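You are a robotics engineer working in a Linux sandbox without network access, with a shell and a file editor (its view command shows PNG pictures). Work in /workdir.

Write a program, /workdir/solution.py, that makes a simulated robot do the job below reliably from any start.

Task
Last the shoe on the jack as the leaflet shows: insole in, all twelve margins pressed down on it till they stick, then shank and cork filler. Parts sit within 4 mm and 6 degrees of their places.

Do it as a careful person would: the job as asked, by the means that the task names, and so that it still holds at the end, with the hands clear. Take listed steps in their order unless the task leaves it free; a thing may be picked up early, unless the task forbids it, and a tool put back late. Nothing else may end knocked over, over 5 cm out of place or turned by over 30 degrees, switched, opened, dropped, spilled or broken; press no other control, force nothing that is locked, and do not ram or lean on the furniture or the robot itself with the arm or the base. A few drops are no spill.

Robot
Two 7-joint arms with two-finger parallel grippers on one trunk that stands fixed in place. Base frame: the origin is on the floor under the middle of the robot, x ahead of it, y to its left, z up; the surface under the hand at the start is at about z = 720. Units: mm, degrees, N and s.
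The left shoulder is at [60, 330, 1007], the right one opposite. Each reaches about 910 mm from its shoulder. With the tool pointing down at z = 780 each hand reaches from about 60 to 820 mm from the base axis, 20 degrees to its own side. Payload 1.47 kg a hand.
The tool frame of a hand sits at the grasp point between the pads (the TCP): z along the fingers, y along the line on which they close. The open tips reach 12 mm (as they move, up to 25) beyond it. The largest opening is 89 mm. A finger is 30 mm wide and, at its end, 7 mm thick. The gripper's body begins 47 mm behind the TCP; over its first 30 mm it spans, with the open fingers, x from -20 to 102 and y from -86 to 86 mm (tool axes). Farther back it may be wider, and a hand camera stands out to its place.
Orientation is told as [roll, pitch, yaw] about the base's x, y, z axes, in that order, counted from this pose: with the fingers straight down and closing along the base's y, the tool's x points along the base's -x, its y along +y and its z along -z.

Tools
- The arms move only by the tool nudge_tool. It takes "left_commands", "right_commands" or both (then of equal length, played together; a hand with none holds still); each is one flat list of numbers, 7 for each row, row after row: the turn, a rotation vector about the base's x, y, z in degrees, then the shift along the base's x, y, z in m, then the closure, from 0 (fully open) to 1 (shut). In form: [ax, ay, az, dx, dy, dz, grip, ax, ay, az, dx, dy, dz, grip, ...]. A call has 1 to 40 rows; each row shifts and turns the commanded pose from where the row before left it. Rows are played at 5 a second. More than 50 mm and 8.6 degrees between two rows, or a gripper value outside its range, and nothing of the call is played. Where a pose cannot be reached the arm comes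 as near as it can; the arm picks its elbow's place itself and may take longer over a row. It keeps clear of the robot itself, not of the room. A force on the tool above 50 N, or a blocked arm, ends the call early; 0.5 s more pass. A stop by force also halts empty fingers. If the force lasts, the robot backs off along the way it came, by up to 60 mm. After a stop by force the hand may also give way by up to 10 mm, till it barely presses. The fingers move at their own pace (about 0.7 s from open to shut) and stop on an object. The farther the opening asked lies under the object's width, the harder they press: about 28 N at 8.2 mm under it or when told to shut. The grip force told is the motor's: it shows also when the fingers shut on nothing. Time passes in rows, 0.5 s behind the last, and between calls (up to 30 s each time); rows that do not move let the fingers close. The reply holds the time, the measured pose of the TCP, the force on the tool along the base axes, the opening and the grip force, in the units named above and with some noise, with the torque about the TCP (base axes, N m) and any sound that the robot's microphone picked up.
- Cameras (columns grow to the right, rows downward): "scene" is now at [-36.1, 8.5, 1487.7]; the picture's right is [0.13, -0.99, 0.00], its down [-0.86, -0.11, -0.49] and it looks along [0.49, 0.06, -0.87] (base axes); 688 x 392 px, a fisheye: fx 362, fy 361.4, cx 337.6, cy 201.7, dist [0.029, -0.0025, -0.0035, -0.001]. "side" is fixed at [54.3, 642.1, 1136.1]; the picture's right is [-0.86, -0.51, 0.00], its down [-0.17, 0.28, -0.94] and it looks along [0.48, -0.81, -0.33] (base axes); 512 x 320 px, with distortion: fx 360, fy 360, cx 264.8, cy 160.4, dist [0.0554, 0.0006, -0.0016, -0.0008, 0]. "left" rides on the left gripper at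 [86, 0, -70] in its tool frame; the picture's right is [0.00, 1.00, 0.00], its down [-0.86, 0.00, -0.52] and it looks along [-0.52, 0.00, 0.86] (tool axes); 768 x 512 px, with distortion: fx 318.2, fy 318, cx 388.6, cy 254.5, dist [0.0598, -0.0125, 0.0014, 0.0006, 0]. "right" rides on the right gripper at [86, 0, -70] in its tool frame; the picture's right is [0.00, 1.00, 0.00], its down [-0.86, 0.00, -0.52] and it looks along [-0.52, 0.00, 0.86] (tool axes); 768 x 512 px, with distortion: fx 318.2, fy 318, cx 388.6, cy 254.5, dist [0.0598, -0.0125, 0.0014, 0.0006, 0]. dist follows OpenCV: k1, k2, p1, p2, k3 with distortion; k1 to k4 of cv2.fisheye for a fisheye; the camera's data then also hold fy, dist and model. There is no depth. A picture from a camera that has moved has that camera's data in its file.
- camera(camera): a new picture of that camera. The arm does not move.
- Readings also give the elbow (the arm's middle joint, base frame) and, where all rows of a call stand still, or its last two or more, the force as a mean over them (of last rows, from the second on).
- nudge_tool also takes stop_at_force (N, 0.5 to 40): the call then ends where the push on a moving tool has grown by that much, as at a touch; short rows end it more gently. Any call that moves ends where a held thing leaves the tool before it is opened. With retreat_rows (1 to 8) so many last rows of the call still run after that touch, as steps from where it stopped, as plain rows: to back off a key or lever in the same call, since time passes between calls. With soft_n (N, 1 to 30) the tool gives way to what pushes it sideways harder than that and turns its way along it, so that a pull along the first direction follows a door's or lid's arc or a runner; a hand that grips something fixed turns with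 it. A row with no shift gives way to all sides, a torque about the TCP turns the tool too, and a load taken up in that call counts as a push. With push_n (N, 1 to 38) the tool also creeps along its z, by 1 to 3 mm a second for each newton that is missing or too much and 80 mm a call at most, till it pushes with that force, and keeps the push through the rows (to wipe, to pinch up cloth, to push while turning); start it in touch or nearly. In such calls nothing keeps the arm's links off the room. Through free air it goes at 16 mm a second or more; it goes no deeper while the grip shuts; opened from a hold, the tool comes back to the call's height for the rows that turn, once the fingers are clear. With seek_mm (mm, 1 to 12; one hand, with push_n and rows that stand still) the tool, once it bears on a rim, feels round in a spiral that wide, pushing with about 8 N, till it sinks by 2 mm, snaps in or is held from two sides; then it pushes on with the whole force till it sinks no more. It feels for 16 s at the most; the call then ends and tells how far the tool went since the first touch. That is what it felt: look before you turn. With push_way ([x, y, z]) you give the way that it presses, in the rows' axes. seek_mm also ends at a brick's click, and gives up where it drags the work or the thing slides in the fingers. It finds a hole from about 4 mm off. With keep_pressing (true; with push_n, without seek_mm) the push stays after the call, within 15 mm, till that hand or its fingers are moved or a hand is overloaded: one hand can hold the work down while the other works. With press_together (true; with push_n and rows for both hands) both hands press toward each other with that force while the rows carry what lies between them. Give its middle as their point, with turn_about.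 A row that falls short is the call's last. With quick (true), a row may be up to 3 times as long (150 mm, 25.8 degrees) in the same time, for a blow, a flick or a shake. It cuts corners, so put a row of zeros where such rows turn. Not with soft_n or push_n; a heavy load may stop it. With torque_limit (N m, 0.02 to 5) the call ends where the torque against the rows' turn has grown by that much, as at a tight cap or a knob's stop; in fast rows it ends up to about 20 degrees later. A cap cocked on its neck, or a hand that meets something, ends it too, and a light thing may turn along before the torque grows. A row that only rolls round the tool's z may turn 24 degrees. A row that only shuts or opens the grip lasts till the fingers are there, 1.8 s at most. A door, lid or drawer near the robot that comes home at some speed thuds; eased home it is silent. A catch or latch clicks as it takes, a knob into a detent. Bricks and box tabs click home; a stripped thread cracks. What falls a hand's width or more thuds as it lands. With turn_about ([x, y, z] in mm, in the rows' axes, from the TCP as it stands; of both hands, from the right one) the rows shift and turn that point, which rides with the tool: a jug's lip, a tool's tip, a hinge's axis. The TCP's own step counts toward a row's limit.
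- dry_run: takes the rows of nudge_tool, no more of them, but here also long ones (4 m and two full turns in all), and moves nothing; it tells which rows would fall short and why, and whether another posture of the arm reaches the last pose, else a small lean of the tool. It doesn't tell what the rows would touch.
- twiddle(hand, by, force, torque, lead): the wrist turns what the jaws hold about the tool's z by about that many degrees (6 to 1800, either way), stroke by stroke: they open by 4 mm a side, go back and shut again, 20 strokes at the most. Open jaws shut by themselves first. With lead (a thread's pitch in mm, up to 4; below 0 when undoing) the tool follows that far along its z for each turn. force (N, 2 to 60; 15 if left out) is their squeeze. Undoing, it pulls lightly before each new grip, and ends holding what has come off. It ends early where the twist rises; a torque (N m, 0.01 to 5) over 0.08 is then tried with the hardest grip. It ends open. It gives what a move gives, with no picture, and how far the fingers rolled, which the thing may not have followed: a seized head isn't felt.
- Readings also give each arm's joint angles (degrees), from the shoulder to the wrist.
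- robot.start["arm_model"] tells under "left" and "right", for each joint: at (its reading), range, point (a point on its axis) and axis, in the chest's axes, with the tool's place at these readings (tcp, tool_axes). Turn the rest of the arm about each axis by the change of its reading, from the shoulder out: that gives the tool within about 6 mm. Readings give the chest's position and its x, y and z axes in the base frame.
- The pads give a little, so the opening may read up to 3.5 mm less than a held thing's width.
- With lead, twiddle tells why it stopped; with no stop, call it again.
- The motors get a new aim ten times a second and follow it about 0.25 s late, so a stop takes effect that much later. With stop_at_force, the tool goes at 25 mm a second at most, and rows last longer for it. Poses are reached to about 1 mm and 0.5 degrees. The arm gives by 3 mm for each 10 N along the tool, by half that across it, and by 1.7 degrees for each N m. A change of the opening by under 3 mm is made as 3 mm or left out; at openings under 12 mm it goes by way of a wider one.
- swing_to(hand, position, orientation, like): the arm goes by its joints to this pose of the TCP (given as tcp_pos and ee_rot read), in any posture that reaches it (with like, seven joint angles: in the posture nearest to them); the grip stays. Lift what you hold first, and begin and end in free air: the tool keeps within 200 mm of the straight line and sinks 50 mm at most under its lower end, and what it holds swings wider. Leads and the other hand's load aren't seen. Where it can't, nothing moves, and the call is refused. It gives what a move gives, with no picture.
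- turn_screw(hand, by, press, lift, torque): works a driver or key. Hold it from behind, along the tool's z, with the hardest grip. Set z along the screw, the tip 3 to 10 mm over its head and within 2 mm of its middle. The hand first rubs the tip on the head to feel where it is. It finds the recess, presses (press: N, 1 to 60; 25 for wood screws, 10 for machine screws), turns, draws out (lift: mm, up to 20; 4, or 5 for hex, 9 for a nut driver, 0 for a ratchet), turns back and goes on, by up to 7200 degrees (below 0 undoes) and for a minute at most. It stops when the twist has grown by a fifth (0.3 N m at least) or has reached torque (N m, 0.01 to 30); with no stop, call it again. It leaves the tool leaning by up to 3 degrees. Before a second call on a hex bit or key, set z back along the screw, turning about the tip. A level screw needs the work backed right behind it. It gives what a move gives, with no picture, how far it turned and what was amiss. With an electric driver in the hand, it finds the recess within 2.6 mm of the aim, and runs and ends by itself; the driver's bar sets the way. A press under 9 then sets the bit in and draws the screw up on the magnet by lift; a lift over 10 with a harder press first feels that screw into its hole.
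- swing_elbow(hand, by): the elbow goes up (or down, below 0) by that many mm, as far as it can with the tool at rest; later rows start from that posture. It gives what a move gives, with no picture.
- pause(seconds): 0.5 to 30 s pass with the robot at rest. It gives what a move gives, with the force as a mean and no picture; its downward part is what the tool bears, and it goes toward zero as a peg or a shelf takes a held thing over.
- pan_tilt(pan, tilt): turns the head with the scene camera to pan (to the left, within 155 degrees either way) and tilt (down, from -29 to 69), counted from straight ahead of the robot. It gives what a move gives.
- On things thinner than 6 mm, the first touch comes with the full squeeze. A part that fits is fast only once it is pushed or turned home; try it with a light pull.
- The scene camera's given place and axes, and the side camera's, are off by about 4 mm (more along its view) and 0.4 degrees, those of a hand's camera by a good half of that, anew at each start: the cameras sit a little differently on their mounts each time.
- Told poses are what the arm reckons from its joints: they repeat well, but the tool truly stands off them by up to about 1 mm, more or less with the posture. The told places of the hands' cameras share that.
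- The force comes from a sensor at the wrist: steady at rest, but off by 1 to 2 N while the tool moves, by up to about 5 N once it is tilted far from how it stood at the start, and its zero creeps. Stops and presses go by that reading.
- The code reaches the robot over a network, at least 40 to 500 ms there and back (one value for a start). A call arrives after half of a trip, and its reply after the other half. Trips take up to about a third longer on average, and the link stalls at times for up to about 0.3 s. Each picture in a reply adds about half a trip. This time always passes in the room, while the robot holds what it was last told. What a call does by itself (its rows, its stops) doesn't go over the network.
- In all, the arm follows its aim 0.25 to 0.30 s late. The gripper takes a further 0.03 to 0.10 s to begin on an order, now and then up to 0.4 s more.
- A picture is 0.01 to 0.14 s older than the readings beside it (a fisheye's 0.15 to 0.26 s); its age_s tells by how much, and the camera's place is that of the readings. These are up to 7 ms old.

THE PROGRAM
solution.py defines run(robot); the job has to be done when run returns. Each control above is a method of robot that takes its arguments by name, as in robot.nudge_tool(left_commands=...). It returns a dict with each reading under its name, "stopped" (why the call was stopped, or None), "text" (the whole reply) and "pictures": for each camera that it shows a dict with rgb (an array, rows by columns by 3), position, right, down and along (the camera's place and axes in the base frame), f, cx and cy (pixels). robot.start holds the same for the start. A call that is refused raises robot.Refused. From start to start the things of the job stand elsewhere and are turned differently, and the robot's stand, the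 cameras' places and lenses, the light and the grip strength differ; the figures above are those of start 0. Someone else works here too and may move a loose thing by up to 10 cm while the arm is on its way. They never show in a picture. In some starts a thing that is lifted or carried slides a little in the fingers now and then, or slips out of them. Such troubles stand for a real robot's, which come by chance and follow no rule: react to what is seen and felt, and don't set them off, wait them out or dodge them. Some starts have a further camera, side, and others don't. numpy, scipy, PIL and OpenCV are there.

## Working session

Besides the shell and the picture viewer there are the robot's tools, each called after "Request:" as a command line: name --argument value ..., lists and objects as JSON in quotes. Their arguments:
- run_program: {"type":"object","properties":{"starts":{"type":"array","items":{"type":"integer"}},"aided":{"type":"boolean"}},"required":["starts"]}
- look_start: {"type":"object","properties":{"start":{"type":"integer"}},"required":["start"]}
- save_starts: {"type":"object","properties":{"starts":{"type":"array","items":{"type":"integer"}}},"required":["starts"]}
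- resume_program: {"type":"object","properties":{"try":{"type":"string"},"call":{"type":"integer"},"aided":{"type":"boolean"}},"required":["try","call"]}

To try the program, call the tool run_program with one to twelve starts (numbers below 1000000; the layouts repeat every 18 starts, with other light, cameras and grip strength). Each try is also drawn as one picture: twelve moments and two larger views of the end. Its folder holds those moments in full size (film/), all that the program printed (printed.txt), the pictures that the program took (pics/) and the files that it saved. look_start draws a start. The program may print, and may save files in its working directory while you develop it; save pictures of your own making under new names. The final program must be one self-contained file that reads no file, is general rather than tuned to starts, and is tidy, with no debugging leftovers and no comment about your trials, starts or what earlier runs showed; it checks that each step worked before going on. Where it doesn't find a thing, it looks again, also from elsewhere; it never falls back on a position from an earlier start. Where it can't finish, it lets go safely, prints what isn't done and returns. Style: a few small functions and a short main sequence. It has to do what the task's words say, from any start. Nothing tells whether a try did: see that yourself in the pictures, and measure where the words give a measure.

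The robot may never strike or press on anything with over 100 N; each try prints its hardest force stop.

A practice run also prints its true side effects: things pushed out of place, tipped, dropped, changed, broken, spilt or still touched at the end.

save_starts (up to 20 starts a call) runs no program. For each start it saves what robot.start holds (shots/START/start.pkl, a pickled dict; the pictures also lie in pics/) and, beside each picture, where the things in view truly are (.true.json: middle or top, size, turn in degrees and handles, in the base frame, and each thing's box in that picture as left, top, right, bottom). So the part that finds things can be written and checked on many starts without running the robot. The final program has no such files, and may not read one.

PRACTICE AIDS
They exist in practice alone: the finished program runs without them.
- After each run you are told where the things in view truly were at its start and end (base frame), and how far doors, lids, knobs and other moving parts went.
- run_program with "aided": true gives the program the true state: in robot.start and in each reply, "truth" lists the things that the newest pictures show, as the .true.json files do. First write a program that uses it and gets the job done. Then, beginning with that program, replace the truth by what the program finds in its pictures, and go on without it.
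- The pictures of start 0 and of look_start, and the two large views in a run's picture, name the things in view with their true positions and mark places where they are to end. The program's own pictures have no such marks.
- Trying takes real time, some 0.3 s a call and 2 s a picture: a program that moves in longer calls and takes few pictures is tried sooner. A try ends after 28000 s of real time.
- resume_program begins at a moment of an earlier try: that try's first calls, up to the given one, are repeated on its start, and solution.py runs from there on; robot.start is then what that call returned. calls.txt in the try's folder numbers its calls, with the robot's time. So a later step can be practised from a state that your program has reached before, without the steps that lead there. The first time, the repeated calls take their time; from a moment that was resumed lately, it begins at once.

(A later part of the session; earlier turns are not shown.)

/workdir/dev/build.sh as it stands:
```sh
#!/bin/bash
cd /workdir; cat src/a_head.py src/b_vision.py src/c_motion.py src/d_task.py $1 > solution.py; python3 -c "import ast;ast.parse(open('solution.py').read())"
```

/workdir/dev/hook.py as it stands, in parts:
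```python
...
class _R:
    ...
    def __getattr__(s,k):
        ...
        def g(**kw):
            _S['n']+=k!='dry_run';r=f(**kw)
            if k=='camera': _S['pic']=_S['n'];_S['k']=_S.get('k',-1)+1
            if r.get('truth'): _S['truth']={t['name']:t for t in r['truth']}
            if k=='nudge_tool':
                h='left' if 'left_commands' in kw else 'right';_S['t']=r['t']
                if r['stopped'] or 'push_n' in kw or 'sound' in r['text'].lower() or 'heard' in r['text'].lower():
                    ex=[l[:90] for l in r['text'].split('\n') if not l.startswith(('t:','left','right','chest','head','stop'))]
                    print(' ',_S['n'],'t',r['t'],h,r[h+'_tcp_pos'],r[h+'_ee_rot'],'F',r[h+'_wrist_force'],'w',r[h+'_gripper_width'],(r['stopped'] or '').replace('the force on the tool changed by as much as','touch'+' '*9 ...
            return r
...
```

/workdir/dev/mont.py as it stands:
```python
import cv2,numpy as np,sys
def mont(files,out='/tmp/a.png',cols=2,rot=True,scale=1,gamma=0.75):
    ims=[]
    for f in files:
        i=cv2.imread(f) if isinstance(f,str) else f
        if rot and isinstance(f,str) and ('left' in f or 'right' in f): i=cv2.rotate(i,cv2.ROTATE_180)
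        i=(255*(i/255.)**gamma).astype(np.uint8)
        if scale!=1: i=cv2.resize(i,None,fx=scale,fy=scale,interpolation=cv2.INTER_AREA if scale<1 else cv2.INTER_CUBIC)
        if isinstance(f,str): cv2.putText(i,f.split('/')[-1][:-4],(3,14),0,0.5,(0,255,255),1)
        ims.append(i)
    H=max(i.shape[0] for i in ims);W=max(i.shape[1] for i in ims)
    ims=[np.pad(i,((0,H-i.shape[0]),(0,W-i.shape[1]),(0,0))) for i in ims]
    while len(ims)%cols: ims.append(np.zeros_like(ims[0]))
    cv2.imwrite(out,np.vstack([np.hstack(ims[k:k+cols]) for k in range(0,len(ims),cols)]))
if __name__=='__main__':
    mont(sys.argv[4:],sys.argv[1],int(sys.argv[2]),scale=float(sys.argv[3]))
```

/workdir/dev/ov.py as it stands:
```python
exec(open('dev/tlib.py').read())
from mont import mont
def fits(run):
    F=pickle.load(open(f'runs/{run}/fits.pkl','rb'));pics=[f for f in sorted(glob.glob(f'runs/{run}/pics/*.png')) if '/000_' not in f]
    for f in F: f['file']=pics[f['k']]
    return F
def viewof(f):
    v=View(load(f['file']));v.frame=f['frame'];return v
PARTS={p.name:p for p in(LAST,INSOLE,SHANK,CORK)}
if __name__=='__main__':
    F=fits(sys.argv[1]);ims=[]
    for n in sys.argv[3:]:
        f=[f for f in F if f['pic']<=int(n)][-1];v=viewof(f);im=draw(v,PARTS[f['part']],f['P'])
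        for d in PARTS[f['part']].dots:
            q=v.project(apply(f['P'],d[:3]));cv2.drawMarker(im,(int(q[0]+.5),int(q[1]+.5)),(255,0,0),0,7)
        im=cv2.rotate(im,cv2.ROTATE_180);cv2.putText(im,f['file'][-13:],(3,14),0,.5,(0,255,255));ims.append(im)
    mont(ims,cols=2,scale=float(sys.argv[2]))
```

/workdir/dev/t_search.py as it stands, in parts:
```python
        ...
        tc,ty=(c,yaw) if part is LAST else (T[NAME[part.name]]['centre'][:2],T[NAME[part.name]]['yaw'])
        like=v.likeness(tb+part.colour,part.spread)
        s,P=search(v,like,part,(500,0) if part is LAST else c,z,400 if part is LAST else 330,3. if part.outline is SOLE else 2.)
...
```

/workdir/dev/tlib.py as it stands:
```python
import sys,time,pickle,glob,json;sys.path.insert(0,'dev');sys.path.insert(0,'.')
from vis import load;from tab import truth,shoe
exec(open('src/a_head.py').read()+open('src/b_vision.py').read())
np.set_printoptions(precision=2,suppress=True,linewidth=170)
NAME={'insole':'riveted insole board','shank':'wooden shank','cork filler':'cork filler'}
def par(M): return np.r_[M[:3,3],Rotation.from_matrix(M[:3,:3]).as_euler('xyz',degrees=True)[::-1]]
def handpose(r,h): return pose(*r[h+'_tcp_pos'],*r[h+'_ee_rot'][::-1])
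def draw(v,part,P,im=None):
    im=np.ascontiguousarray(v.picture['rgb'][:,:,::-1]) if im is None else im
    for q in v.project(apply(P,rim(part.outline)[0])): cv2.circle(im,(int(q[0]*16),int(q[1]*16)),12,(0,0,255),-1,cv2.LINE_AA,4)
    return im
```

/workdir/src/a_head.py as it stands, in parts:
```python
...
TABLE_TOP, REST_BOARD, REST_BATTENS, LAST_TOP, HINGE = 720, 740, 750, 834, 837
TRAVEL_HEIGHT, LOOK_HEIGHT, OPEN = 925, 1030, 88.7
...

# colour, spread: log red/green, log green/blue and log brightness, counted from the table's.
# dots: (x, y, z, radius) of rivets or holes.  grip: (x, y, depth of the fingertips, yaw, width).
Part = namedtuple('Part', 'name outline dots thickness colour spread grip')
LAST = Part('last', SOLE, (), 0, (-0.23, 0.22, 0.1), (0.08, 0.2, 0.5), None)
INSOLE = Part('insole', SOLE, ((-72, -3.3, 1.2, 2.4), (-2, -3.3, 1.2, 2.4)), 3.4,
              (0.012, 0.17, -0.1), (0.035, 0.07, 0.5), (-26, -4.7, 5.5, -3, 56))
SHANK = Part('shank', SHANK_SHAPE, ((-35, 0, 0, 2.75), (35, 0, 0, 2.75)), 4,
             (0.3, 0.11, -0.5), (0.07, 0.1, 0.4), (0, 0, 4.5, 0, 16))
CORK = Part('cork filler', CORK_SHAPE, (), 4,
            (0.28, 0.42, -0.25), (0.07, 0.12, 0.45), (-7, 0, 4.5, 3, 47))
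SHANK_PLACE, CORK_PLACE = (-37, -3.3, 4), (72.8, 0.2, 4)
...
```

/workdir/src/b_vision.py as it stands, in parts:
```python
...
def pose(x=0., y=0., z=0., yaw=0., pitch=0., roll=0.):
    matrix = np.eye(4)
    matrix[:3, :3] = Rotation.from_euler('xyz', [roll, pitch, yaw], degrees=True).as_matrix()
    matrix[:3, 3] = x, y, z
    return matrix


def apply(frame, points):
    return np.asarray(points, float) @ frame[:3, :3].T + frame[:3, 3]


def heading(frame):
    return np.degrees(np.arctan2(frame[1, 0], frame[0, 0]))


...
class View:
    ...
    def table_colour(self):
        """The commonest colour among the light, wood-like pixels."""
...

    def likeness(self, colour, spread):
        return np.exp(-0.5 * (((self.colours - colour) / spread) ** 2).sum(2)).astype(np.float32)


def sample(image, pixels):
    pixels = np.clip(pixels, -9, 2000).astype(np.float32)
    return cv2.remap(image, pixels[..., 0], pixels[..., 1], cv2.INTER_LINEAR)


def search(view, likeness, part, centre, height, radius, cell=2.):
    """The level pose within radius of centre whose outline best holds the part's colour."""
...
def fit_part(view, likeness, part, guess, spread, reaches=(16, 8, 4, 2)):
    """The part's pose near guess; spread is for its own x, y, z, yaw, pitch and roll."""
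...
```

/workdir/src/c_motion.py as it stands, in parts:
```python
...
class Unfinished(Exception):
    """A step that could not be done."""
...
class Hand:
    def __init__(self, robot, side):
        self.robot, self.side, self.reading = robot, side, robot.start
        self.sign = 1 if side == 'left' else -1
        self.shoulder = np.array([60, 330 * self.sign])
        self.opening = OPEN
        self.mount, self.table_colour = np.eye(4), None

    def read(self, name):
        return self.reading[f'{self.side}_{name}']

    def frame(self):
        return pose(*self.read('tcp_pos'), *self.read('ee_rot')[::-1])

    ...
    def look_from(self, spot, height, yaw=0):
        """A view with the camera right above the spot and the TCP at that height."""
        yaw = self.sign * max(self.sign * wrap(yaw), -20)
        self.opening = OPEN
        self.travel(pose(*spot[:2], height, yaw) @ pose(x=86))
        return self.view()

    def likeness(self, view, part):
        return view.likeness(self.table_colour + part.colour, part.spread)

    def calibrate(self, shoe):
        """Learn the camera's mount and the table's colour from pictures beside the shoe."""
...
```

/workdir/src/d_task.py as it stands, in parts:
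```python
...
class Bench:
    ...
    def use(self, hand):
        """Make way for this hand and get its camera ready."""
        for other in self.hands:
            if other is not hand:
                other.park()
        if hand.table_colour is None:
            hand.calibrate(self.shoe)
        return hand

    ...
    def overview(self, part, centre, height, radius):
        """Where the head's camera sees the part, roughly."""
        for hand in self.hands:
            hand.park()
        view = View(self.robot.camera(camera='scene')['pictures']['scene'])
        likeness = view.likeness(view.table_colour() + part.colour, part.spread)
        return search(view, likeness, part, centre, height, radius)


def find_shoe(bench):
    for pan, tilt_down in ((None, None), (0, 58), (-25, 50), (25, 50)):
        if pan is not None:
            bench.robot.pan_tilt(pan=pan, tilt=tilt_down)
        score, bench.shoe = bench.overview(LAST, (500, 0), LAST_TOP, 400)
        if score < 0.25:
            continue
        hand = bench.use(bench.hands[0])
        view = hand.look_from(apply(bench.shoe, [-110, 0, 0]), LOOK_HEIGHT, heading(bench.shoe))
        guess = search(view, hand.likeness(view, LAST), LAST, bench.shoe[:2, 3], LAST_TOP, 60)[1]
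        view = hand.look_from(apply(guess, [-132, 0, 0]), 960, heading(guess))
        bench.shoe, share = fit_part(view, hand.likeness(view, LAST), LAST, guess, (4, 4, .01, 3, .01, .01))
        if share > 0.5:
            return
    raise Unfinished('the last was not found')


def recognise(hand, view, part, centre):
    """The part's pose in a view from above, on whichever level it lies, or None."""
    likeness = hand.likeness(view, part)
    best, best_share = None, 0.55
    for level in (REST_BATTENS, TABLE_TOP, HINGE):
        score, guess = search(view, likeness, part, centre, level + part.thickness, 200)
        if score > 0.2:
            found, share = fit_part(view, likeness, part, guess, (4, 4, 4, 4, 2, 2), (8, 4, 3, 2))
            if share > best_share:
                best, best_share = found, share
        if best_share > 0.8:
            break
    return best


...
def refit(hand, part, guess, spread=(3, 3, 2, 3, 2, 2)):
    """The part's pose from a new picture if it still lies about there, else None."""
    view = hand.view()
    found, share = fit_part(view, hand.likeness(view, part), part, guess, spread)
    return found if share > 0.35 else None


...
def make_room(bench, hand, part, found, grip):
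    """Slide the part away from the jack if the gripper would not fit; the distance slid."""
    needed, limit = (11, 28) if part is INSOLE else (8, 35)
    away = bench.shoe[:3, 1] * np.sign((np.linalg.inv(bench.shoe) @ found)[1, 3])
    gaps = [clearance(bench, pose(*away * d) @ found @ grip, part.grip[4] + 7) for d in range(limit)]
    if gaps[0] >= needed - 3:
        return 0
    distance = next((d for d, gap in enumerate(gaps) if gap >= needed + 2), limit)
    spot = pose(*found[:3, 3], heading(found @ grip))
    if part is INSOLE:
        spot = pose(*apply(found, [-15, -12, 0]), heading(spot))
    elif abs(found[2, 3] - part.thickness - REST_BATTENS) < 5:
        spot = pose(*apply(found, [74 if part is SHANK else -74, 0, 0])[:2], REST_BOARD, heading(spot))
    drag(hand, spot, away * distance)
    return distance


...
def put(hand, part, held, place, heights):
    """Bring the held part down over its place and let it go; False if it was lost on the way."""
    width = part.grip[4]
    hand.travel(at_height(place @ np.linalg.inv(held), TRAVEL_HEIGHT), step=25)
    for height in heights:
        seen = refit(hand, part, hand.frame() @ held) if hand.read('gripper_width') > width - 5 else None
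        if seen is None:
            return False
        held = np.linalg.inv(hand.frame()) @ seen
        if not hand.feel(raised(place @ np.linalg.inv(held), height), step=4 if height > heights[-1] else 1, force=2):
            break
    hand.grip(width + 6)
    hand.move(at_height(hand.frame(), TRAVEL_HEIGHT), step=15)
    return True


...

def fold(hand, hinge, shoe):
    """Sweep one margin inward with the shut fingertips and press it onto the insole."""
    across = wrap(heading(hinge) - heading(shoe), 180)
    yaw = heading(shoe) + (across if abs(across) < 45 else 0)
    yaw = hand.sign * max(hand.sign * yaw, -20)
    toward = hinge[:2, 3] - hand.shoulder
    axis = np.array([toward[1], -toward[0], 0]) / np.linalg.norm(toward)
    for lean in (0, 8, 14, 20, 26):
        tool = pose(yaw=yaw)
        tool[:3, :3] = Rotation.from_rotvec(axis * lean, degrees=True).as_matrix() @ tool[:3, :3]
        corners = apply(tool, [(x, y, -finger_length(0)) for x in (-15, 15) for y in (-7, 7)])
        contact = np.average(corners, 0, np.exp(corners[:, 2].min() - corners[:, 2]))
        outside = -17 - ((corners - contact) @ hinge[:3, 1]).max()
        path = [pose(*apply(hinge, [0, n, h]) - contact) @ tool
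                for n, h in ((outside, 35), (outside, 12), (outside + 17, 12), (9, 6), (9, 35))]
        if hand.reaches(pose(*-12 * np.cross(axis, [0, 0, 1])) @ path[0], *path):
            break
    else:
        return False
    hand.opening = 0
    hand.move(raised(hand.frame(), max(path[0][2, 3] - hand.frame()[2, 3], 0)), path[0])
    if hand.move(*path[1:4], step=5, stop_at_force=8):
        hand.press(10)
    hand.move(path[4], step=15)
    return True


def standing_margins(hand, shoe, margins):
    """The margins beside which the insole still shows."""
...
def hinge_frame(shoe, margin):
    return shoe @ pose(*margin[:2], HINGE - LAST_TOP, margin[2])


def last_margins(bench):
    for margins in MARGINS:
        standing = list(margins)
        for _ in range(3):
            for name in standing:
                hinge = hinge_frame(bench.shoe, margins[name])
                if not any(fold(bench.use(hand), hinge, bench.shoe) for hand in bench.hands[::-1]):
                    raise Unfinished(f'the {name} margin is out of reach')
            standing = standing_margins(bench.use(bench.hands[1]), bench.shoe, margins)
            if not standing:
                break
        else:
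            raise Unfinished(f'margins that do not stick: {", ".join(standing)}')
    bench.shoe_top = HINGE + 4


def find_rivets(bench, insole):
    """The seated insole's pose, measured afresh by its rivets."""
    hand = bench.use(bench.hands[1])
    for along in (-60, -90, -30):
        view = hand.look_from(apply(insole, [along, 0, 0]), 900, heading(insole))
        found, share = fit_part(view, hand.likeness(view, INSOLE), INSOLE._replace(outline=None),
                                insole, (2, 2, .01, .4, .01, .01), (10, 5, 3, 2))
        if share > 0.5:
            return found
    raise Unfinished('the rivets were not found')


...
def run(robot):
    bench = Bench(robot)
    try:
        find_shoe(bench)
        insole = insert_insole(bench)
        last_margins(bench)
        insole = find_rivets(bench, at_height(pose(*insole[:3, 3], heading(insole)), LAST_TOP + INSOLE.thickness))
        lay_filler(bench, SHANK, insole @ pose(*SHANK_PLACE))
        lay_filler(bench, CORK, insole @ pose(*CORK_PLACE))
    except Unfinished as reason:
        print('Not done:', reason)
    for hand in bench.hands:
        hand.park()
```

Request:
run_program --starts '[0]' --aided true

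```text
start 0: the program ran to its end; ended at 332 s after 171 calls; force stops 0; side effects: none; picture: runs/015_start0/film.png
truly, at the start (base frame, mm): riveted insole board middle [416.0, 131.0, 754.0], turned -17.0 degrees; wooden shank middle [392.0, -185.0, 752.0], turned 19.0 degrees; cork filler middle [531.0, -137.0, 752.0], turned 19.0 degrees; jack shoe inner waist margin middle [443.0, 8.0, 848.0], turned to 102.0 degrees (shut 0.0, open 102.0); jack shoe inner ball margin middle [512.0, 22.0, 849.0], turned to 102.0 degrees (shut 0.0, open 102.0); jack shoe inner quarter margin middle [379.0, 9.0, 847.0], turned to 102.0 degrees (shut 0.0, open 102.0); jack shoe inner heel corner margin middle [334.0, 6.0, 847.0], turned to 102.0 degrees (shut 0.0, open 102.0); jack shoe inner toe margin middle [575.0, 14.0, 847.0], turned to 102.0 degrees (shut 0.0, open 102.0); jack shoe heel back margin middle [316.0, -25.0, 847.0], turned to 102.0 degrees (shut 0.0, open 102.0); jack shoe outer waist margin middle [443.0, -65.0, 847.0], turned to 102.0 degrees (shut 0.0, open 102.0); jack shoe outer quarter margin middle [378.0, -61.0, 846.0], turned to 102.0 degrees (shut 0.0, open 102.0); jack shoe outer heel corner margin middle [334.0, -55.0, 847.0], turned to 102.0 degrees (shut 0.0, open 102.0); insole rest middle [416.0, 131.0, 735.0], turned -17.0 degrees; jack shoe outer ball margin middle [514.0, -74.0, 848.0], turned to 102.0 degrees (shut 0.0, open 102.0); jack shoe toe tip margin middle [608.0, -22.0, 846.0], turned to 102.0 degrees (shut 0.0, open 102.0); jack shoe outer toe margin middle [575.0, -58.0, 847.0], turned to 102.0 degrees (shut 0.0, open 102.0)
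truly, at the end (base frame, mm): riveted insole board middle [464.0, -30.0, 838.0], turned 0.0 degrees; wooden shank middle [428.0, -33.0, 839.0], turned 0.0 degrees; cork filler middle [531.0, -137.0, 752.0], turned 19.0 degrees; jack shoe outer quarter margin middle [379.0, -48.0, 839.0], turned to 0.5 degrees (shut 0.0, open 102.0); jack shoe outer heel corner margin middle [341.0, -43.0, 839.0], turned to 0.5 degrees (shut 0.0, open 102.0); jack shoe outer waist margin middle [444.0, -52.0, 839.0], turned to 0.5 degrees (shut 0.0, open 102.0); jack shoe heel back margin middle [330.0, -25.0, 839.0], turned to 0.5 degrees (shut 0.0, open 102.0); filler rest middle [468.0, -159.0, 735.0], turned 19.0 degrees; insole rest middle [416.0, 131.0, 735.0], turned -17.0 degrees; jack shoe inner heel corner margin middle [341.0, -7.0, 839.0], turned to 0.5 degrees (shut 0.0, open 102.0); jack shoe outer ball margin middle [514.0, -59.0, 839.0], turned to 0.5 degrees (shut 0.0, open 102.0); jack shoe inner quarter margin middle [378.0, -4.0, 839.0], turned to 0.5 degrees (shut 0.0, open 102.0); jack shoe inner waist margin middle [444.0, -7.0, 839.0], turned to 0.5 degrees (shut 0.0, open 102.0); lasted black shoe middle [565.0, 590.0, 786.0], turned -90.0 degrees; jack shoe outer toe margin middle [570.0, -47.0, 839.0], turned to 0.5 degrees (shut 0.0, open 102.0); jack shoe inner ball margin middle [515.0, 7.0, 839.0], turned to 0.5 degrees (shut 0.0, open 102.0)
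truly, parts that move: jack shoe inner waist margin turns from 0 (shut) to 102 (open) degrees: 102 at the start, -0 to 107.8 on the way, 0.5 at the end; jack shoe inner ball margin turns from 0 (shut) to 102 (open) degrees: 102 at the start, -0 to 102 on the way, 0.5 at the end; jack shoe inner quarter margin turns from 0 (shut) to 102 (open) degrees: 102 at the start, -0 to 102 on the way, 0.5 at the end; jack shoe inner heel corner margin turns from 0 (shut) to 102 (open) degrees: 102 at the start, -0 to 102 on the way, 0.5 at the end; jack shoe inner toe margin turns from 0 (shut) to 102 (open) degrees: 102 at the start, -0 to 102 on the way, 0.5 at the end; jack shoe heel back margin turns from 0 (shut) to 102 (open) degrees: 102 at the start, -0 to 102 on the way, 0.5 at the end; jack shoe outer waist margin turns from 0 (shut) to 102 (open) degrees: 102 at the start, -0 to 106.6 on the way, 0.5 at the end; jack shoe outer quarter margin turns from 0 (shut) to 102 (open) degrees: 102 at the start, -0 to 102 on the way, 0.5 at the end
['Not done: the shank could not be picked up\n']
```

```bash
cd /workdir; cat $(ls -d runs/* | tail -1)/log.txt | tail -n +14 | cut -c1-190
```

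```text
24 fit insole [464.5 -26.1 872.3  -0.4  -0.    0.4] share 0.53 err [ 0.5 -0.1 -0.4 -0.4] tilt 0
  25 t 52.5 left [437.9, -30.0, 876.0] [-0.8, 0.1, -2.9] F [0.4, -0.3, 0.8] w 56.0 row 15 (left hand): touch 
27 put insole True place [463.4 -25.4 837.4  -0.4  -0.    0. ]
30 fit insole [464.4 -25.5 834.4  -0.1  -0.5   0.2] share 0.78 err [ 0.4  0.5 -3.3 -1.1] tilt 0
33 mount [-0.2 -0.1  2.8 -0.1  0.   0. ] 0.98
  36 t 74.2 right [597.1, -22.7, 864.0] [-0.2, 0.0, -0.3] F [-4.7, -1.9, 10.0] w 0.0  
  40 t 83.9 right [571.6, 2.2, 863.9] [0.2, 0.0, -22.6] F [-4.8, -1.7, 9.9] w 0.0  
  44 t 94.3 right [571.0, -47.4, 864.2] [0.3, 0.0, 19.9] F [-5.3, -1.8, 11.1] w 0.0  
47 standing [] {'toe tip': 0.5, 'outer toe': 0.5, 'inner toe': 0.5}
  50 t 106.8 right [515.9, 11.4, 864.1] [0.0, 0.0, 10.0] F [-4.2, -2.9, 9.1] w 0.0  
  54 t 116.6 right [515.7, -61.6, 864.1] [0.2, 0.0, 0.3] F [-3.5, -1.3, 9.7] w 0.0  
  58 t 126.2 right [445.4, -5.8, 864.3] [0.4, -0.1, 3.8] F [-2.2, -1.9, 9.8] w 0.0  
  62 t 135.7 right [446.0, -51.8, 864.1] [0.1, -0.1, -8.0] F [-4.6, -3.3, 10.5] w 0.0  
65 standing [] {'outer ball': 0.5, 'inner ball': 0.5, 'inner waist': 0.5, 'outer waist': 0.5}
  68 t 148.3 right [379.2, -2.2, 864.0] [0.0, 0.0, -4.8] F [-3.6, -3.7, 10.4] w 0.0  
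  72 t 157.7 right [380.6, -48.6, 864.2] [0.0, -0.1, -0.9] F [-4.1, -2.0, 10.2] w 0.0  
  76 t 168.8 right [340.4, -4.0, 864.3] [-0.1, 0.1, 20.1] F [-3.6, -3.9, 9.3] w 0.0  
  80 t 179.1 right [341.1, -43.5, 863.9] [0.1, 0.0, -28.2] F [-3.6, -3.4, 9.0] w 0.0  
  84 t 189.2 right [330.0, -23.6, 864.1] [-0.2, -0.1, -0.4] F [-3.4, -3.1, 9.0] w 0.0  
87 standing [] {'outer quarter': 0.5, 'inner quarter': 0.5, 'outer heel corner': 0.5, 'inner heel corner': 0.5, 'heel back': 0.5}
89 fit insole [463.  -23.7 837.4  -0.2  -0.    0. ] share 0.46 err [-1.   2.3 -0.3 -1.2] tilt 0
91 fit insole [463.4 -24.  837.4   0.7   0.    0. ] share 0.71 err [-0.6  2.1 -0.3 -0.3] tilt 0
93 search shank 754 0.57 [ 383.4 -179.4   20. ]
95 search shank 754 0.5 [ 391.4 -185.4   20. ]
95 fit shank [ 393.3 -184.6  752.4   19.4   -0.2    0.1] share 1.00 err [ 1.3 -0.  -1.6  0.4] tilt 0
95 grip right [ 0.   0.  20.8  0.   0.   0. ]
95 room shank 66.2 slid 0
98 fit shank [ 393.3 -183.6  754.2   19.9   -0.3   -0. ] share 0.72 err [1.7 0.9 0.2 0.9] tilt 0
102 fit shank [ 393.  -183.8  775.4   21.    -0.5    1. ] share 0.44 err [0.4 1.2 1.4 1. ] tilt 0
102 picked shank w 16.0 [ -1.2  -0.  -19.1   0.9  -0.8   1. ]
104 fit shank [425.4 -27.8 905.1   0.2   1.   -0. ] share 0.31 err [-1.6  1.2  2.1  0.2] tilt 1
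104 put shank False place [426.4 -27.7 841.4   0.7   0.    0. ]
106 search shank 754 0.42 [440.4 -17.5   0. ]
106 fit shank [436.8 -21.1 786.    0.2   1.4  -2.8] share 0.73 err [ 10.8   6.9 -55.    0.2] tilt 0
106 search shank 724 0.39 [446.4 -13.5   4. ]
106 fit shank [444.4 -17.2 744.9   0.5  -1.2  -2.3] share 0.44 err [ 18.4  10.8 -96.1   0.5] tilt 0
106 search shank 841 0.41 [424.4 -27.5   0. ]
106 fit shank [427.4 -27.  837.3   0.3  -1.6   2.7] share 0.99 err [ 1.4  1.  -3.7  0.3] tilt 0
106 grip right [ 0.   0.  20.8  0.   0.   0. ]
  109 t 239.7 right [427.4, -28.2, 865.4] [-0.2, -0.1, 0.3] F [-0.4, -0.2, 0.5] w 0.0 row 4 (right hand): touch 
  110 t 242.5 right [427.6, -27.9, 865.3] [-0.1, -0.2, 0.3] F [0.1, -1.1, 4.2] w 0.0  
  111 t 245.7 right [427.7, -59.8, 864.0] [0.4, -0.3, 0.5] F [-0.8, 2.6, 6.1] w 0.0  
112 room shank -11.0 slid 35
114 search shank 754 0.47 [441.4 -23.    0. ]
114 fit shank [438.4 -24.8 782.5   0.4   0.2  -2.2] share 0.52 err [ 11.4   8.2 -58.5   0.4] tilt 0
114 search shank 724 0.43 [447.4 -19.    0. ]
114 fit shank [444.3 -20.2 749.   -0.2  -2.2  -2. ] share 0.45 err [ 17.3  12.8 -92.   -0.2] tilt 0
114 search shank 841 0.39 [425.4 -33.    0. ]
114 fit shank [427.3 -32.5 838.9   0.3  -0.9   0.9] share 1.00 err [ 0.3  0.5 -2.1  0.3] tilt 0
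114 grip right [ 0.   0.  20.8  0.   0.   0. ]
117 fit shank [426.8 -32.6 841.4   0.4  -0.1   0.3] share 0.78 err [-0.2  0.4  0.4  0.4] tilt 0
  118 t 260.0 right [427.1, -32.4, 864.8] [0.0, -0.2, 0.3] F [-0.2, -0.2, 0.7] w 23.2 row 12 (right hand): touch 
  121 t 266.4 right [426.0, -31.8, 865.7] [0.0, 0.3, 0.3] F [-0.6, -0.1, 0.5] w 6.5 row 11 (right hand): touch 
124 search shank 754 0.42 [441.3 -20.5   0. ]
124 fit shank [438.  -23.1 785.6   0.3   0.4  -1.8] share 0.73 err [ 11.    9.9 -55.4   0.3] tilt 0
124 search shank 724 0.4 [447.3 -16.5   0. ]
124 fit shank [447.1 -20.7 737.9   0.4  -0.4  -1.7] share 0.42 err [  20.1   12.3 -103.1    0.4] tilt 0
124 search shank 841 0.36 [425.3 -32.5   0. ]
124 fit shank [427.9 -31.7 838.    0.2  -0.7   2.2] share 0.99 err [ 0.9  1.3 -3.   0.2] tilt 0
124 grip right [ 0.   0.  20.8  0.   0.   0. ]
127 fit shank [427.2 -32.4 841.    0.3  -0.3   0.1] share 0.82 err [0.2 0.6 0.  0.3] tilt 0
  128 t 281.0 right [427.0, -31.9, 865.0] [0.3, -0.2, 0.2] F [-0.5, 0.0, 0.6] w 23.2 row 11 (right hand): touch 
130 search shank 754 0.42 [441.9 -19.7   0. ]
130 fit shank [438.5 -23.1 782.4   0.2  -0.8  -1.8] share 0.45 err [ 11.5   9.9 -58.6   0.2] tilt 0
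130 search shank 724 0.41 [447.9 -15.7   0. ]
130 fit shank [445.8 -16.4 741.9   0.1  -1.   -1.6] share 0.43 err [ 18.8  16.6 -99.1   0.1] tilt 0
130 search shank 841 0.37 [425.9 -33.7   0. ]
130 fit shank [428.  -32.  838.    0.1  -0.9   1.9] share 0.99 err [ 1.   1.  -3.   0.1] tilt 0
130 grip right [ 0.   0.  20.8  0.   0.   0. ]
133 fit shank [427.2 -32.2 841.    0.3   0.   -0.4] share 0.81 err [0.2 0.8 0.  0.3] tilt 0
  134 t 293.8 right [427.1, -32.0, 864.8] [-0.1, 0.2, 0.0] F [-0.5, -0.3, 1.0] w 22.8 row 11 (right hand): touch 
  137 t 299.9 right [428.1, -32.2, 865.7] [0.0, 0.0, 0.0] F [-0.5, -0.3, 0.8] w 7.6 row 11 (right hand): touch 
140 search shank 754 0.44 [444. -20.   0.]
140 fit shank [439.7 -22.8 781.8   0.4   0.1  -1.7] share 0.47 err [ 11.7  10.2 -59.2   0.4] tilt 0
140 search shank 724 0.42 [448. -16.   0.]
140 fit shank [446.8 -16.3 742.1  -0.1  -1.6  -1.4] share 0.41 err [ 18.8  16.7 -98.9  -0.1] tilt 0
140 search shank 841 0.39 [426. -32.   0.]
140 fit shank [428.6 -31.8 837.7   0.2  -1.2   2.1] share 0.99 err [ 0.6  1.2 -3.3  0.2] tilt 0
140 grip right [ 0.   0.  20.8  0.   0.   0. ]
143 fit shank [427.7 -32.3 841.2   0.4  -0.2   0.2] share 0.73 err [-0.3  0.7  0.2  0.4] tilt 0
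  144 t 314.7 right [428.7, -33.0, 865.2] [0.4, 0.1, 0.6] F [-0.4, -0.2, 1.0] w 23.2 row 11 (right hand): touch 
146 search shank 754 0.44 [442.6 -19.8   0. ]
146 fit shank [439.3 -22.6 782.6   0.6   0.   -1.8] share 0.58 err [ 11.3  10.4 -58.4   0.6] tilt 0
146 search shank 724 0.42 [448.6 -15.8   0. ]
146 fit shank [446.3 -16.7 746.5  -0.2  -2.6  -1.4] share 0.44 err [ 18.3  16.3 -94.5  -0.2] tilt 0
146 search shank 841 0.38 [426.6 -31.8   0. ]
146 fit shank [428.2 -31.6 839.2   0.3  -0.6   1.6] share 1.00 err [ 0.2  1.4 -1.8  0.3] tilt 0
146 grip right [ 0.   0.  20.8  0.   0.   0. ]
149 fit shank [427.9 -32.1 840.9   0.4  -0.5  -0.2] share 0.81 err [-0.1  0.9 -0.1  0.4] tilt 0
  150 t 327.7 right [428.2, -31.3, 865.0] [0.4, 0.0, 0.1] F [-0.7, 0.0, 1.0] w 22.8 row 12 (right hand): touch 
Not done: the shank could not be picked up
```

```bash
cd /workdir; python3 dev/ov.py 015_start0 1 89 98 102 104
```

```text
(no output)
```

View /tmp/a.png

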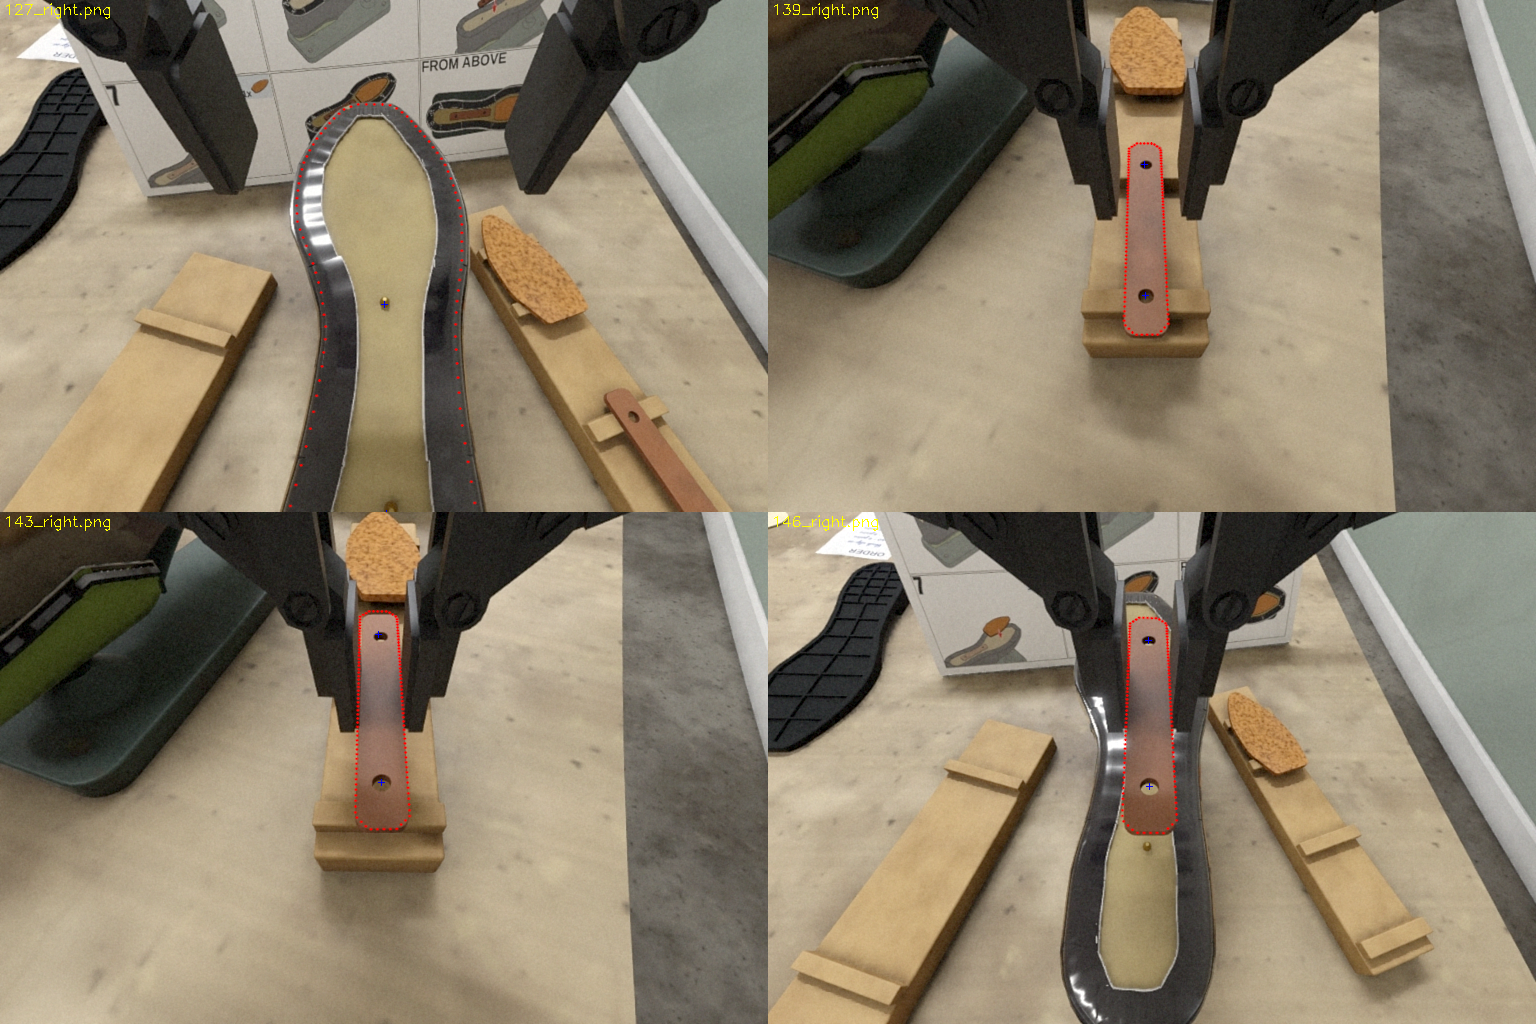

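```bash
cd /workdir
python3 - <<'EOF'
s=open('src/a_head.py').read()
s=s.replace("# colour, spread: log red/green, log green/blue and log brightness, counted from the table's.","# colours: the ends of the part's range, as log red/green, log green/blue and log brightness\n# counted from the table's.")
s=s.replace("thickness colour spread grip","thickness colours spread grip")
s=s.replace("(-0.23, 0.22, 0.1), (0.08, 0.2, 0.5)","((-0.2, 0.05, 0.2), (-0.28, 0.4, -0.1)), (0.07, 0.12, 0.5)")
s=s.replace("(0.012, 0.17, -0.1), (0.035, 0.07, 0.5)","((0.01, 0.15, 0), (0.03, 0.26, -0.4)), (0.03, 0.055, 0.45)")
s=s.replace("(0.3, 0.11, -0.5), (0.07, 0.1, 0.4)","((0.1, -0.13, -0.3), (0.34, 0.16, -0.55)), (0.05, 0.07, 0.35)")
s=s.replace("(0.28, 0.42, -0.25), (0.07, 0.12, 0.45)","((0.24, 0.33, -0.1), (0.34, 0.52, -0.4)), (0.06, 0.1, 0.4)")
open('src/a_head.py','w').write(s)
s=open('src/b_vision.py').read()
a=s.index("    def likeness");b=s.index("def sample")
s=s[:a]+'''    def likeness(self, part, table_colour):
        """How well each pixel has the part's colour, from 0 to 1."""
        first, last = (table_colour + part.colours) / part.spread
        away, axis = self.colours / part.spread - first, last - first
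        away -= np.clip(away @ axis / (axis @ axis), 0, 1)[..., None] * axis
        return np.exp(-0.5 * (away ** 2).sum(2)).astype(np.float32)


'''+s[b:]
open('src/b_vision.py','w').write(s)
s=open('src/c_motion.py').read()
s=s.replace("view.likeness(self.table_colour + part.colour, part.spread)","view.likeness(part, self.table_colour)")
s=s.replace("self.mount, self.table_colour = np.eye(4), None","self.mount, self.table_colour, self.shoe = np.eye(4), None, None")
open('src/c_motion.py','w').write(s)
s=open('src/d_task.py').read()
s=s.replace("view.likeness(view.table_colour() + part.colour, part.spread)","view.likeness(part, view.table_colour())")
s=s.replace('''        if hand.table_colour is None:
            hand.calibrate(self.shoe)
''','').replace("Make way for this hand and get its camera ready.","Make way for this hand.")
a=s.index("def find_shoe");b=s.index("def recognise")
s=s[:a]+'''def measure_last(hand, rough):
    """The last's pose as this hand sees it, or None."""
    hand.calibrate(rough)
    view = hand.look_from(apply(rough, [-110, 0, 0]), LOOK_HEIGHT, heading(rough))
    score, guess = search(view, hand.likeness(view, LAST), LAST, rough[:2, 3], LAST_TOP, 60)
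    if score < 0.3:
        return None
    view = hand.look_from(apply(guess, [-132, 0, 0]), 960, heading(guess))
    found, share = fit_part(view, hand.likeness(view, LAST), LAST, guess, (4, 4, .01, 3, .01, .01))
    return found if share > 0.45 else None


def find_shoe(bench):
    for pan in (None, 0, -25, 25):
        if pan is not None:
            bench.robot.pan_tilt(pan=pan, tilt=55)
        score, rough = bench.overview(LAST, (500, 0), LAST_TOP, 400)
        if score < 0.25:
            continue
        for hand in bench.hands[::-1]:
            bench.shoe = hand.shoe = measure_last(bench.use(hand), rough)
        if all(hand.shoe is not None for hand in bench.hands):
            return
    raise Unfinished('the last was not found')


'''+s[b:]
s=s.replace('''        seen = refit(hand, part, hand.frame() @ held) if hand.read('gripper_width') > width - 5 else None
        if seen is None:
            return False
        held = np.linalg.inv(hand.frame()) @ seen
''','''        if hand.read('gripper_width') < width - 5:
            return False
        seen = refit(hand, part, hand.frame() @ held)
        if seen is not None:
            held = np.linalg.inv(hand.frame()) @ seen
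''')
s=s.replace("for along in (-60, -90, -30):","for along in (-90, -110, -75):").replace("[along, 0, 0]), 900,","[along, 0, 0]), 890,")
s=s.replace('''                hinge = hinge_frame(bench.shoe, margins[name])
                if not any(fold(bench.use(hand), hinge, bench.shoe) for hand in bench.hands[::-1]):''','''                if not any(fold(bench.use(hand), margins[name]) for hand in bench.hands[::-1]):''')
s=s.replace('''def fold(hand, hinge, shoe):
    """Sweep one margin inward with the shut fingertips and press it onto the insole."""
''','''def fold(hand, margin):
    """Sweep one margin inward with the shut fingertips and press it onto the insole."""
    shoe, hinge = hand.shoe, hinge_frame(hand.shoe, margin)
''')
s=s.replace("standing_margins(bench.use(bench.hands[1]), bench.shoe, margins)","standing_margins(bench.use(bench.hands[1]), bench.hands[1].shoe, margins)")
s=s.replace("    if gaps[0] >= needed - 3:","    if gaps[0] >= needed - 3 or found[2, 3] > LAST_TOP - 10:")
s=s.replace("if best_share > 0.8:","if best_share > 0.9:")
s=s.replace("insole @ pose(*CORK_PLACE))","bench.hands[1].shoe @ pose(z=INSOLE.thickness) @ pose(*CORK_PLACE))")
open('src/d_task.py','w').write(s)
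s=open('dev/hook.py').read()
s=s.replace("if r['stopped'] or 'push_n' in kw or","if r['stopped'] or ('push_n' in kw and (kw['push_n']!=10 or abs(r[h+'_wrist_force'][2]-10)>2.5 or abs(r[h+'_ee_rot'][1])>2)) or")
open('dev/hook.py','w').write(s)
EOF
bash dev/build.sh dev/hook.py; sed -i 's/v.likeness(tb+part.colour,part.spread)/v.likeness(part,tb)/' dev/t_*.py; python3 dev/t_search.py scene 0 38
```

```text
scene last 37 score [0.62 0.8  0.82 0.85] maxerr 13 bad [(30, 0.81, 22, 1)]
scene insole 36 score [0.75 0.8  0.82 0.87] maxerr 16 bad [(12, 0.66, 9, -178), (30, 0.66, 23, -178)]
scene shank 38 score [0.35  0.56  0.605 0.68 ] maxerr 15 bad []
scene cork filler 38 score [0.66 0.75 0.78 0.82] maxerr 16 bad []
```

Request:
run_program --starts '[18]' --aided true

```text
start 18: the program ran to its end; ended at 372 s after 169 calls; force stops 0; side effects: none; picture: runs/016_start18/film.png
truly, at the start (base frame, mm): riveted insole board middle [416.0, 131.0, 754.0], turned -17.0 degrees; wooden shank middle [392.0, -185.0, 752.0], turned 19.0 degrees; cork filler middle [531.0, -137.0, 752.0], turned 19.0 degrees; jack shoe inner quarter margin middle [379.0, 9.0, 847.0], turned to 102.0 degrees (shut 0.0, open 102.0); jack shoe inner heel corner margin middle [334.0, 6.0, 847.0], turned to 102.0 degrees (shut 0.0, open 102.0); jack shoe inner waist margin middle [443.0, 8.0, 848.0], turned to 102.0 degrees (shut 0.0, open 102.0); jack shoe heel back margin middle [316.0, -25.0, 847.0], turned to 102.0 degrees (shut 0.0, open 102.0); jack shoe inner ball margin middle [512.0, 22.0, 849.0], turned to 102.0 degrees (shut 0.0, open 102.0); jack shoe outer heel corner margin middle [334.0, -55.0, 847.0], turned to 102.0 degrees (shut 0.0, open 102.0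); jack shoe outer quarter margin middle [378.0, -61.0, 846.0], turned to 102.0 degrees (shut 0.0, open 102.0); jack shoe outer waist margin middle [443.0, -65.0, 847.0], turned to 102.0 degrees (shut 0.0, open 102.0); jack shoe outer ball margin middle [514.0, -74.0, 848.0], turned to 102.0 degrees (shut 0.0, open 102.0); jack shoe inner toe margin middle [575.0, 14.0, 847.0], turned to 102.0 degrees (shut 0.0, open 102.0); insole rest middle [416.0, 131.0, 735.0], turned -17.0 degrees; jack shoe outer toe margin middle [575.0, -58.0, 847.0], turned to 102.0 degrees (shut 0.0, open 102.0); jack shoe toe tip margin middle [608.0, -22.0, 846.0], turned to 102.0 degrees (shut 0.0, open 102.0)
truly, at the end (base frame, mm): riveted insole board middle [462.0, -25.0, 838.0], turned -1.0 degrees; wooden shank middle [425.0, -26.0, 839.0], turned -1.0 degrees; cork filler middle [534.0, -24.0, 840.0], turned 0.0 degrees; jack shoe outer quarter margin middle [379.0, -48.0, 839.0], turned to 0.5 degrees (shut 0.0, open 102.0); jack shoe outer heel corner margin middle [341.0, -43.0, 839.0], turned to 0.5 degrees (shut 0.0, open 102.0); jack shoe outer waist margin middle [444.0, -52.0, 839.0], turned to 0.5 degrees (shut 0.0, open 102.0); jack shoe heel back margin middle [330.0, -25.0, 839.0], turned to 0.5 degrees (shut 0.0, open 102.0); filler rest middle [468.0, -167.0, 735.0], turned 21.0 degrees; insole rest middle [416.0, 131.0, 735.0], turned -17.0 degrees; jack shoe inner heel corner margin middle [341.0, -7.0, 839.0], turned to 0.5 degrees (shut 0.0, open 102.0); jack shoe outer ball margin middle [514.0, -59.0, 839.0], turned to 0.5 degrees (shut 0.0, open 102.0); jack shoe inner quarter margin middle [378.0, -4.0, 839.0], turned to 0.6 degrees (shut 0.0, open 102.0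); jack shoe inner waist margin middle [444.0, -7.0, 839.0], turned to 0.5 degrees (shut 0.0, open 102.0); lasted black shoe middle [565.0, 590.0, 786.0], turned -90.0 degrees; jack shoe outer toe margin middle [570.0, -47.0, 839.0], turned to 0.5 degrees (shut 0.0, open 102.0); jack shoe inner ball margin middle [515.0, 7.0, 839.0], turned to 0.5 degrees (shut 0.0, open 102.0)
truly, parts that move: jack shoe inner quarter margin turns from 0 (shut) to 102 (open) degrees: 102 at the start, -0 to 102 on the way, 0.6 at the end; jack shoe inner heel corner margin turns from 0 (shut) to 102 (open) degrees: 102 at the start, -0 to 102 on the way, 0.5 at the end; jack shoe inner waist margin turns from 0 (shut) to 102 (open) degrees: 102 at the start, -0 to 116.6 on the way, 0.5 at the end; jack shoe heel back margin turns from 0 (shut) to 102 (open) degrees: 102 at the start, -0 to 102 on the way, 0.5 at the end; jack shoe inner ball margin turns from 0 (shut) to 102 (open) degrees: 102 at the start, -0 to 102 on the way, 0.5 at the end; jack shoe outer heel corner margin turns from 0 (shut) to 102 (open) degrees: 102 at the start, -0 to 102 on the way, 0.5 at the end; jack shoe outer quarter margin turns from 0 (shut) to 102 (open) degrees: 102 at the start, -0 to 102 on the way, 0.5 at the end; jack shoe outer waist margin turns from 0 (shut) to 102 (open) degrees: 102 at the start, -0 to 114.6 on the way, 0.5 at the end
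[]
```

```bash
cd /workdir; cat $(ls -d runs/* | tail -1)/log.txt | grep -v search | cut -c1-170
```

```text
5 mount [ 0.8 -0.9 -1.9 -0.2 -0.2  0.1] 0.99
9 fit last [462.3 -24.8 834.   -0.3   0.    0. ] share 0.76 
12 mount [-1.3  0.4 -0.5  0.2 -0.1 -0.3] 0.82
16 fit last [461.3 -25.3 834.   -0.6   0.    0. ] share 0.72 
20 fit insole [415.1 130.6 752.3 -17.6  -0.1  -0.3] share 0.94 err [-0.8 -0.7 -1.4 -0.6] tilt 0
20 grip left [-26.   -4.7  16.1  -3.    0.    0. ]
20 room insole 53.1 slid 0
23 fit insole [415.  130.9 752.3 -17.6  -0.   -0.1] share 0.87 err [-0.9 -0.4 -1.4 -0.6] tilt 0
27 fit insole [414.7 130.3 772.2 -17.1   0.    0.1] share 0.65 err [-1.3 -0.  -1.5 -0.1] tilt 0
27 picked insole w 56.0 [ 25.6   6.5 -15.8   3.1   0.    0.5]
29 fit insole [461.7 -26.  908.6  -1.2  -0.3   0.5] share 0.51 err [-1.3  0.  -1.1 -1.2] tilt 0
31 fit insole [461.3 -24.8 872.8  -0.3  -0.1  -0.2] share 0.54 err [-1.7  0.2 -0.9 -0.3] tilt 0
  32 t 71.2 left [436.1, -28.6, 872.5] [-0.8, 0.4, -3.0] F [0.0, -0.3, 0.7] w 56.0 row 19 (left hand): touch 
34 put insole True place [461.3 -25.3 837.4  -0.6   0.    0. ]
37 fit insole [461.9 -25.4 833.5  -0.9  -0.7   0.2] share 0.83 err [-0.  -0.4 -4.2  0.1] tilt 0
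52 standing [] {'toe tip': 0.5, 'outer toe': 0.5, 'inner toe': 0.5}
70 standing [] {'inner ball': 0.5, 'outer ball': 0.5, 'inner waist': 0.6, 'outer waist': 0.5}
92 standing [] {'inner quarter': 0.6, 'outer quarter': 0.5, 'outer heel corner': 0.5, 'inner heel corner': 0.5, 'heel back': 0.5}
94 fit insole [462.2 -24.2 837.4  -0.7  -0.    0. ] share 0.83 err [ 0.2  0.8 -0.3  0.3] tilt 0
98 fit shank [ 391.8 -185.3  755.4   19.1    1.5   -0.6] share 1.00 err [-0.3 -0.2  1.4  0.1] tilt 0
98 grip right [ 0.   0.  20.8  0.   0.   0. ]
98 room shank 67.1 slid 0
101 fit shank [ 392.7 -184.9  753.9   19.1    0.3   -0.1] share 0.96 err [ 0.7 -0.1 -0.1  0.1] tilt 0
105 fit shank [ 393.8 -185.7  772.3   18.6   -0.4   -0.7] share 0.87 err [ 0.9  0.1 -0.7 -0.4] tilt 0
105 picked shank w 16.1 [  1.1   0.  -21.2  -0.2  -0.1  -0.8]
107 fit shank [425.  -26.  904.6  -0.5   0.4  -0.9] share 0.78 err [ 1.   0.  -0.4  0.5] tilt 1
109 fit shank [425.1 -27.7 853.9  -0.9   0.6  -0. ] share 0.78 err [ 1.1  0.3 -0.1  0.1] tilt 1
  110 t 265.3 right [424.7, -26.5, 864.6] [1.7, -0.3, -0.9] F [0.4, -0.2, 0.3] w 16.1 row 13 (right hand): touch 
112 put shank True place [425.1 -27.  841.4  -0.7  -0.    0. ]
  115 t 277.4 right [425.7, -27.1, 865.5] [-0.3, 0.2, 0.1] F [0.3, 0.2, 0.4] w 0.0 row 11 (right hand): touch 
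  116 t 280.4 right [425.9, -26.7, 865.4] [-0.2, 0.1, 0.1] F [-0.6, 0.1, 5.5] w 0.0  
119 fit shank [425.1 -26.1 841.2  -0.6   0.7  -0. ] share 0.92 err [ 0.1 -0.1  0.2  0.4] tilt 0
123 fit cork filler [ 531.4 -137.2  753.4   18.9    2.    -0.2] share 1.00 err [ 0.3 -0.4 -0.6 -0.1] tilt 0
123 grip right [-7.   0.  18.5  3.   0.   0. ]
  126 t 306.9 right [461.8, -161.1, 766.3] [0.0, 0.1, 21.8] F [0.1, 0.2, 0.4] w 0.0 row 6 (right hand): touch 
  127 t 309.9 right [461.8, -161.1, 766.3] [0.0, 0.0, 21.8] F [-1.2, -1.3, 4.5] w 0.0  
  128 t 311.9 right [462.0, -170.7, 766.4] [0.3, -0.2, 21.8] F [1.3, 4.0, 4.0] w 0.0  
129 room cork filler -1.9 slid 12
131 fit cork filler [ 531.  -144.3  754.    20.4    2.2   -0.3] share 1.00 err [-0.1 -0.3  0.  -0.6] tilt 0
131 grip right [-7.   0.  18.5  3.   0.   0. ]
131 room cork filler 6.1 slid 0
134 fit cork filler [ 532.5 -143.7  753.3   20.2    1.1    0.9] share 0.97 err [ 1.5 -0.2 -0.7 -0.8] tilt 0
138 fit cork filler [ 534.5 -143.8  773.6   20.     1.    -0.2] share 0.90 err [ 2.7  0.3 -0.4 -0. ] tilt 0
138 picked cork filler w 47.2 [  9.   -0.8 -18.6  -3.2   1.2   0. ]
140 fit cork filler [533.2 -24.9 907.2   0.1  -1.5   1.2] share 0.92 err [ 0.2  0.1 -0.8  0.1] tilt 1
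142 fit cork filler [537.2 -25.2 853.6  -0.6   1.7  -0.8] share 0.87 err [ 2.2  0.8 -0.4 -0.6] tilt 1
  143 t 348.9 right [526.9, -24.5, 863.6] [-0.4, -0.7, 3.2] F [0.8, 0.3, 0.6] w 47.2 row 10 (right hand): touch 
145 put cork filler True place [535.1 -25.  841.4  -0.3   0.    0. ]
  148 t 360.7 right [535.3, -24.8, 866.9] [0.1, 0.3, 3.2] F [0.7, 0.4, 0.4] w 0.0 row 10 (right hand): touch 
  149 t 363.8 right [535.4, -24.7, 866.8] [0.1, 0.4, 3.3] F [-0.3, -0.9, 3.6] w 0.0  
152 fit cork filler [534.2 -24.1 842.1   0.2   0.4   2.2] share 0.86 err [ 0.2 -0.1  0.1  0.2] tilt 4
```

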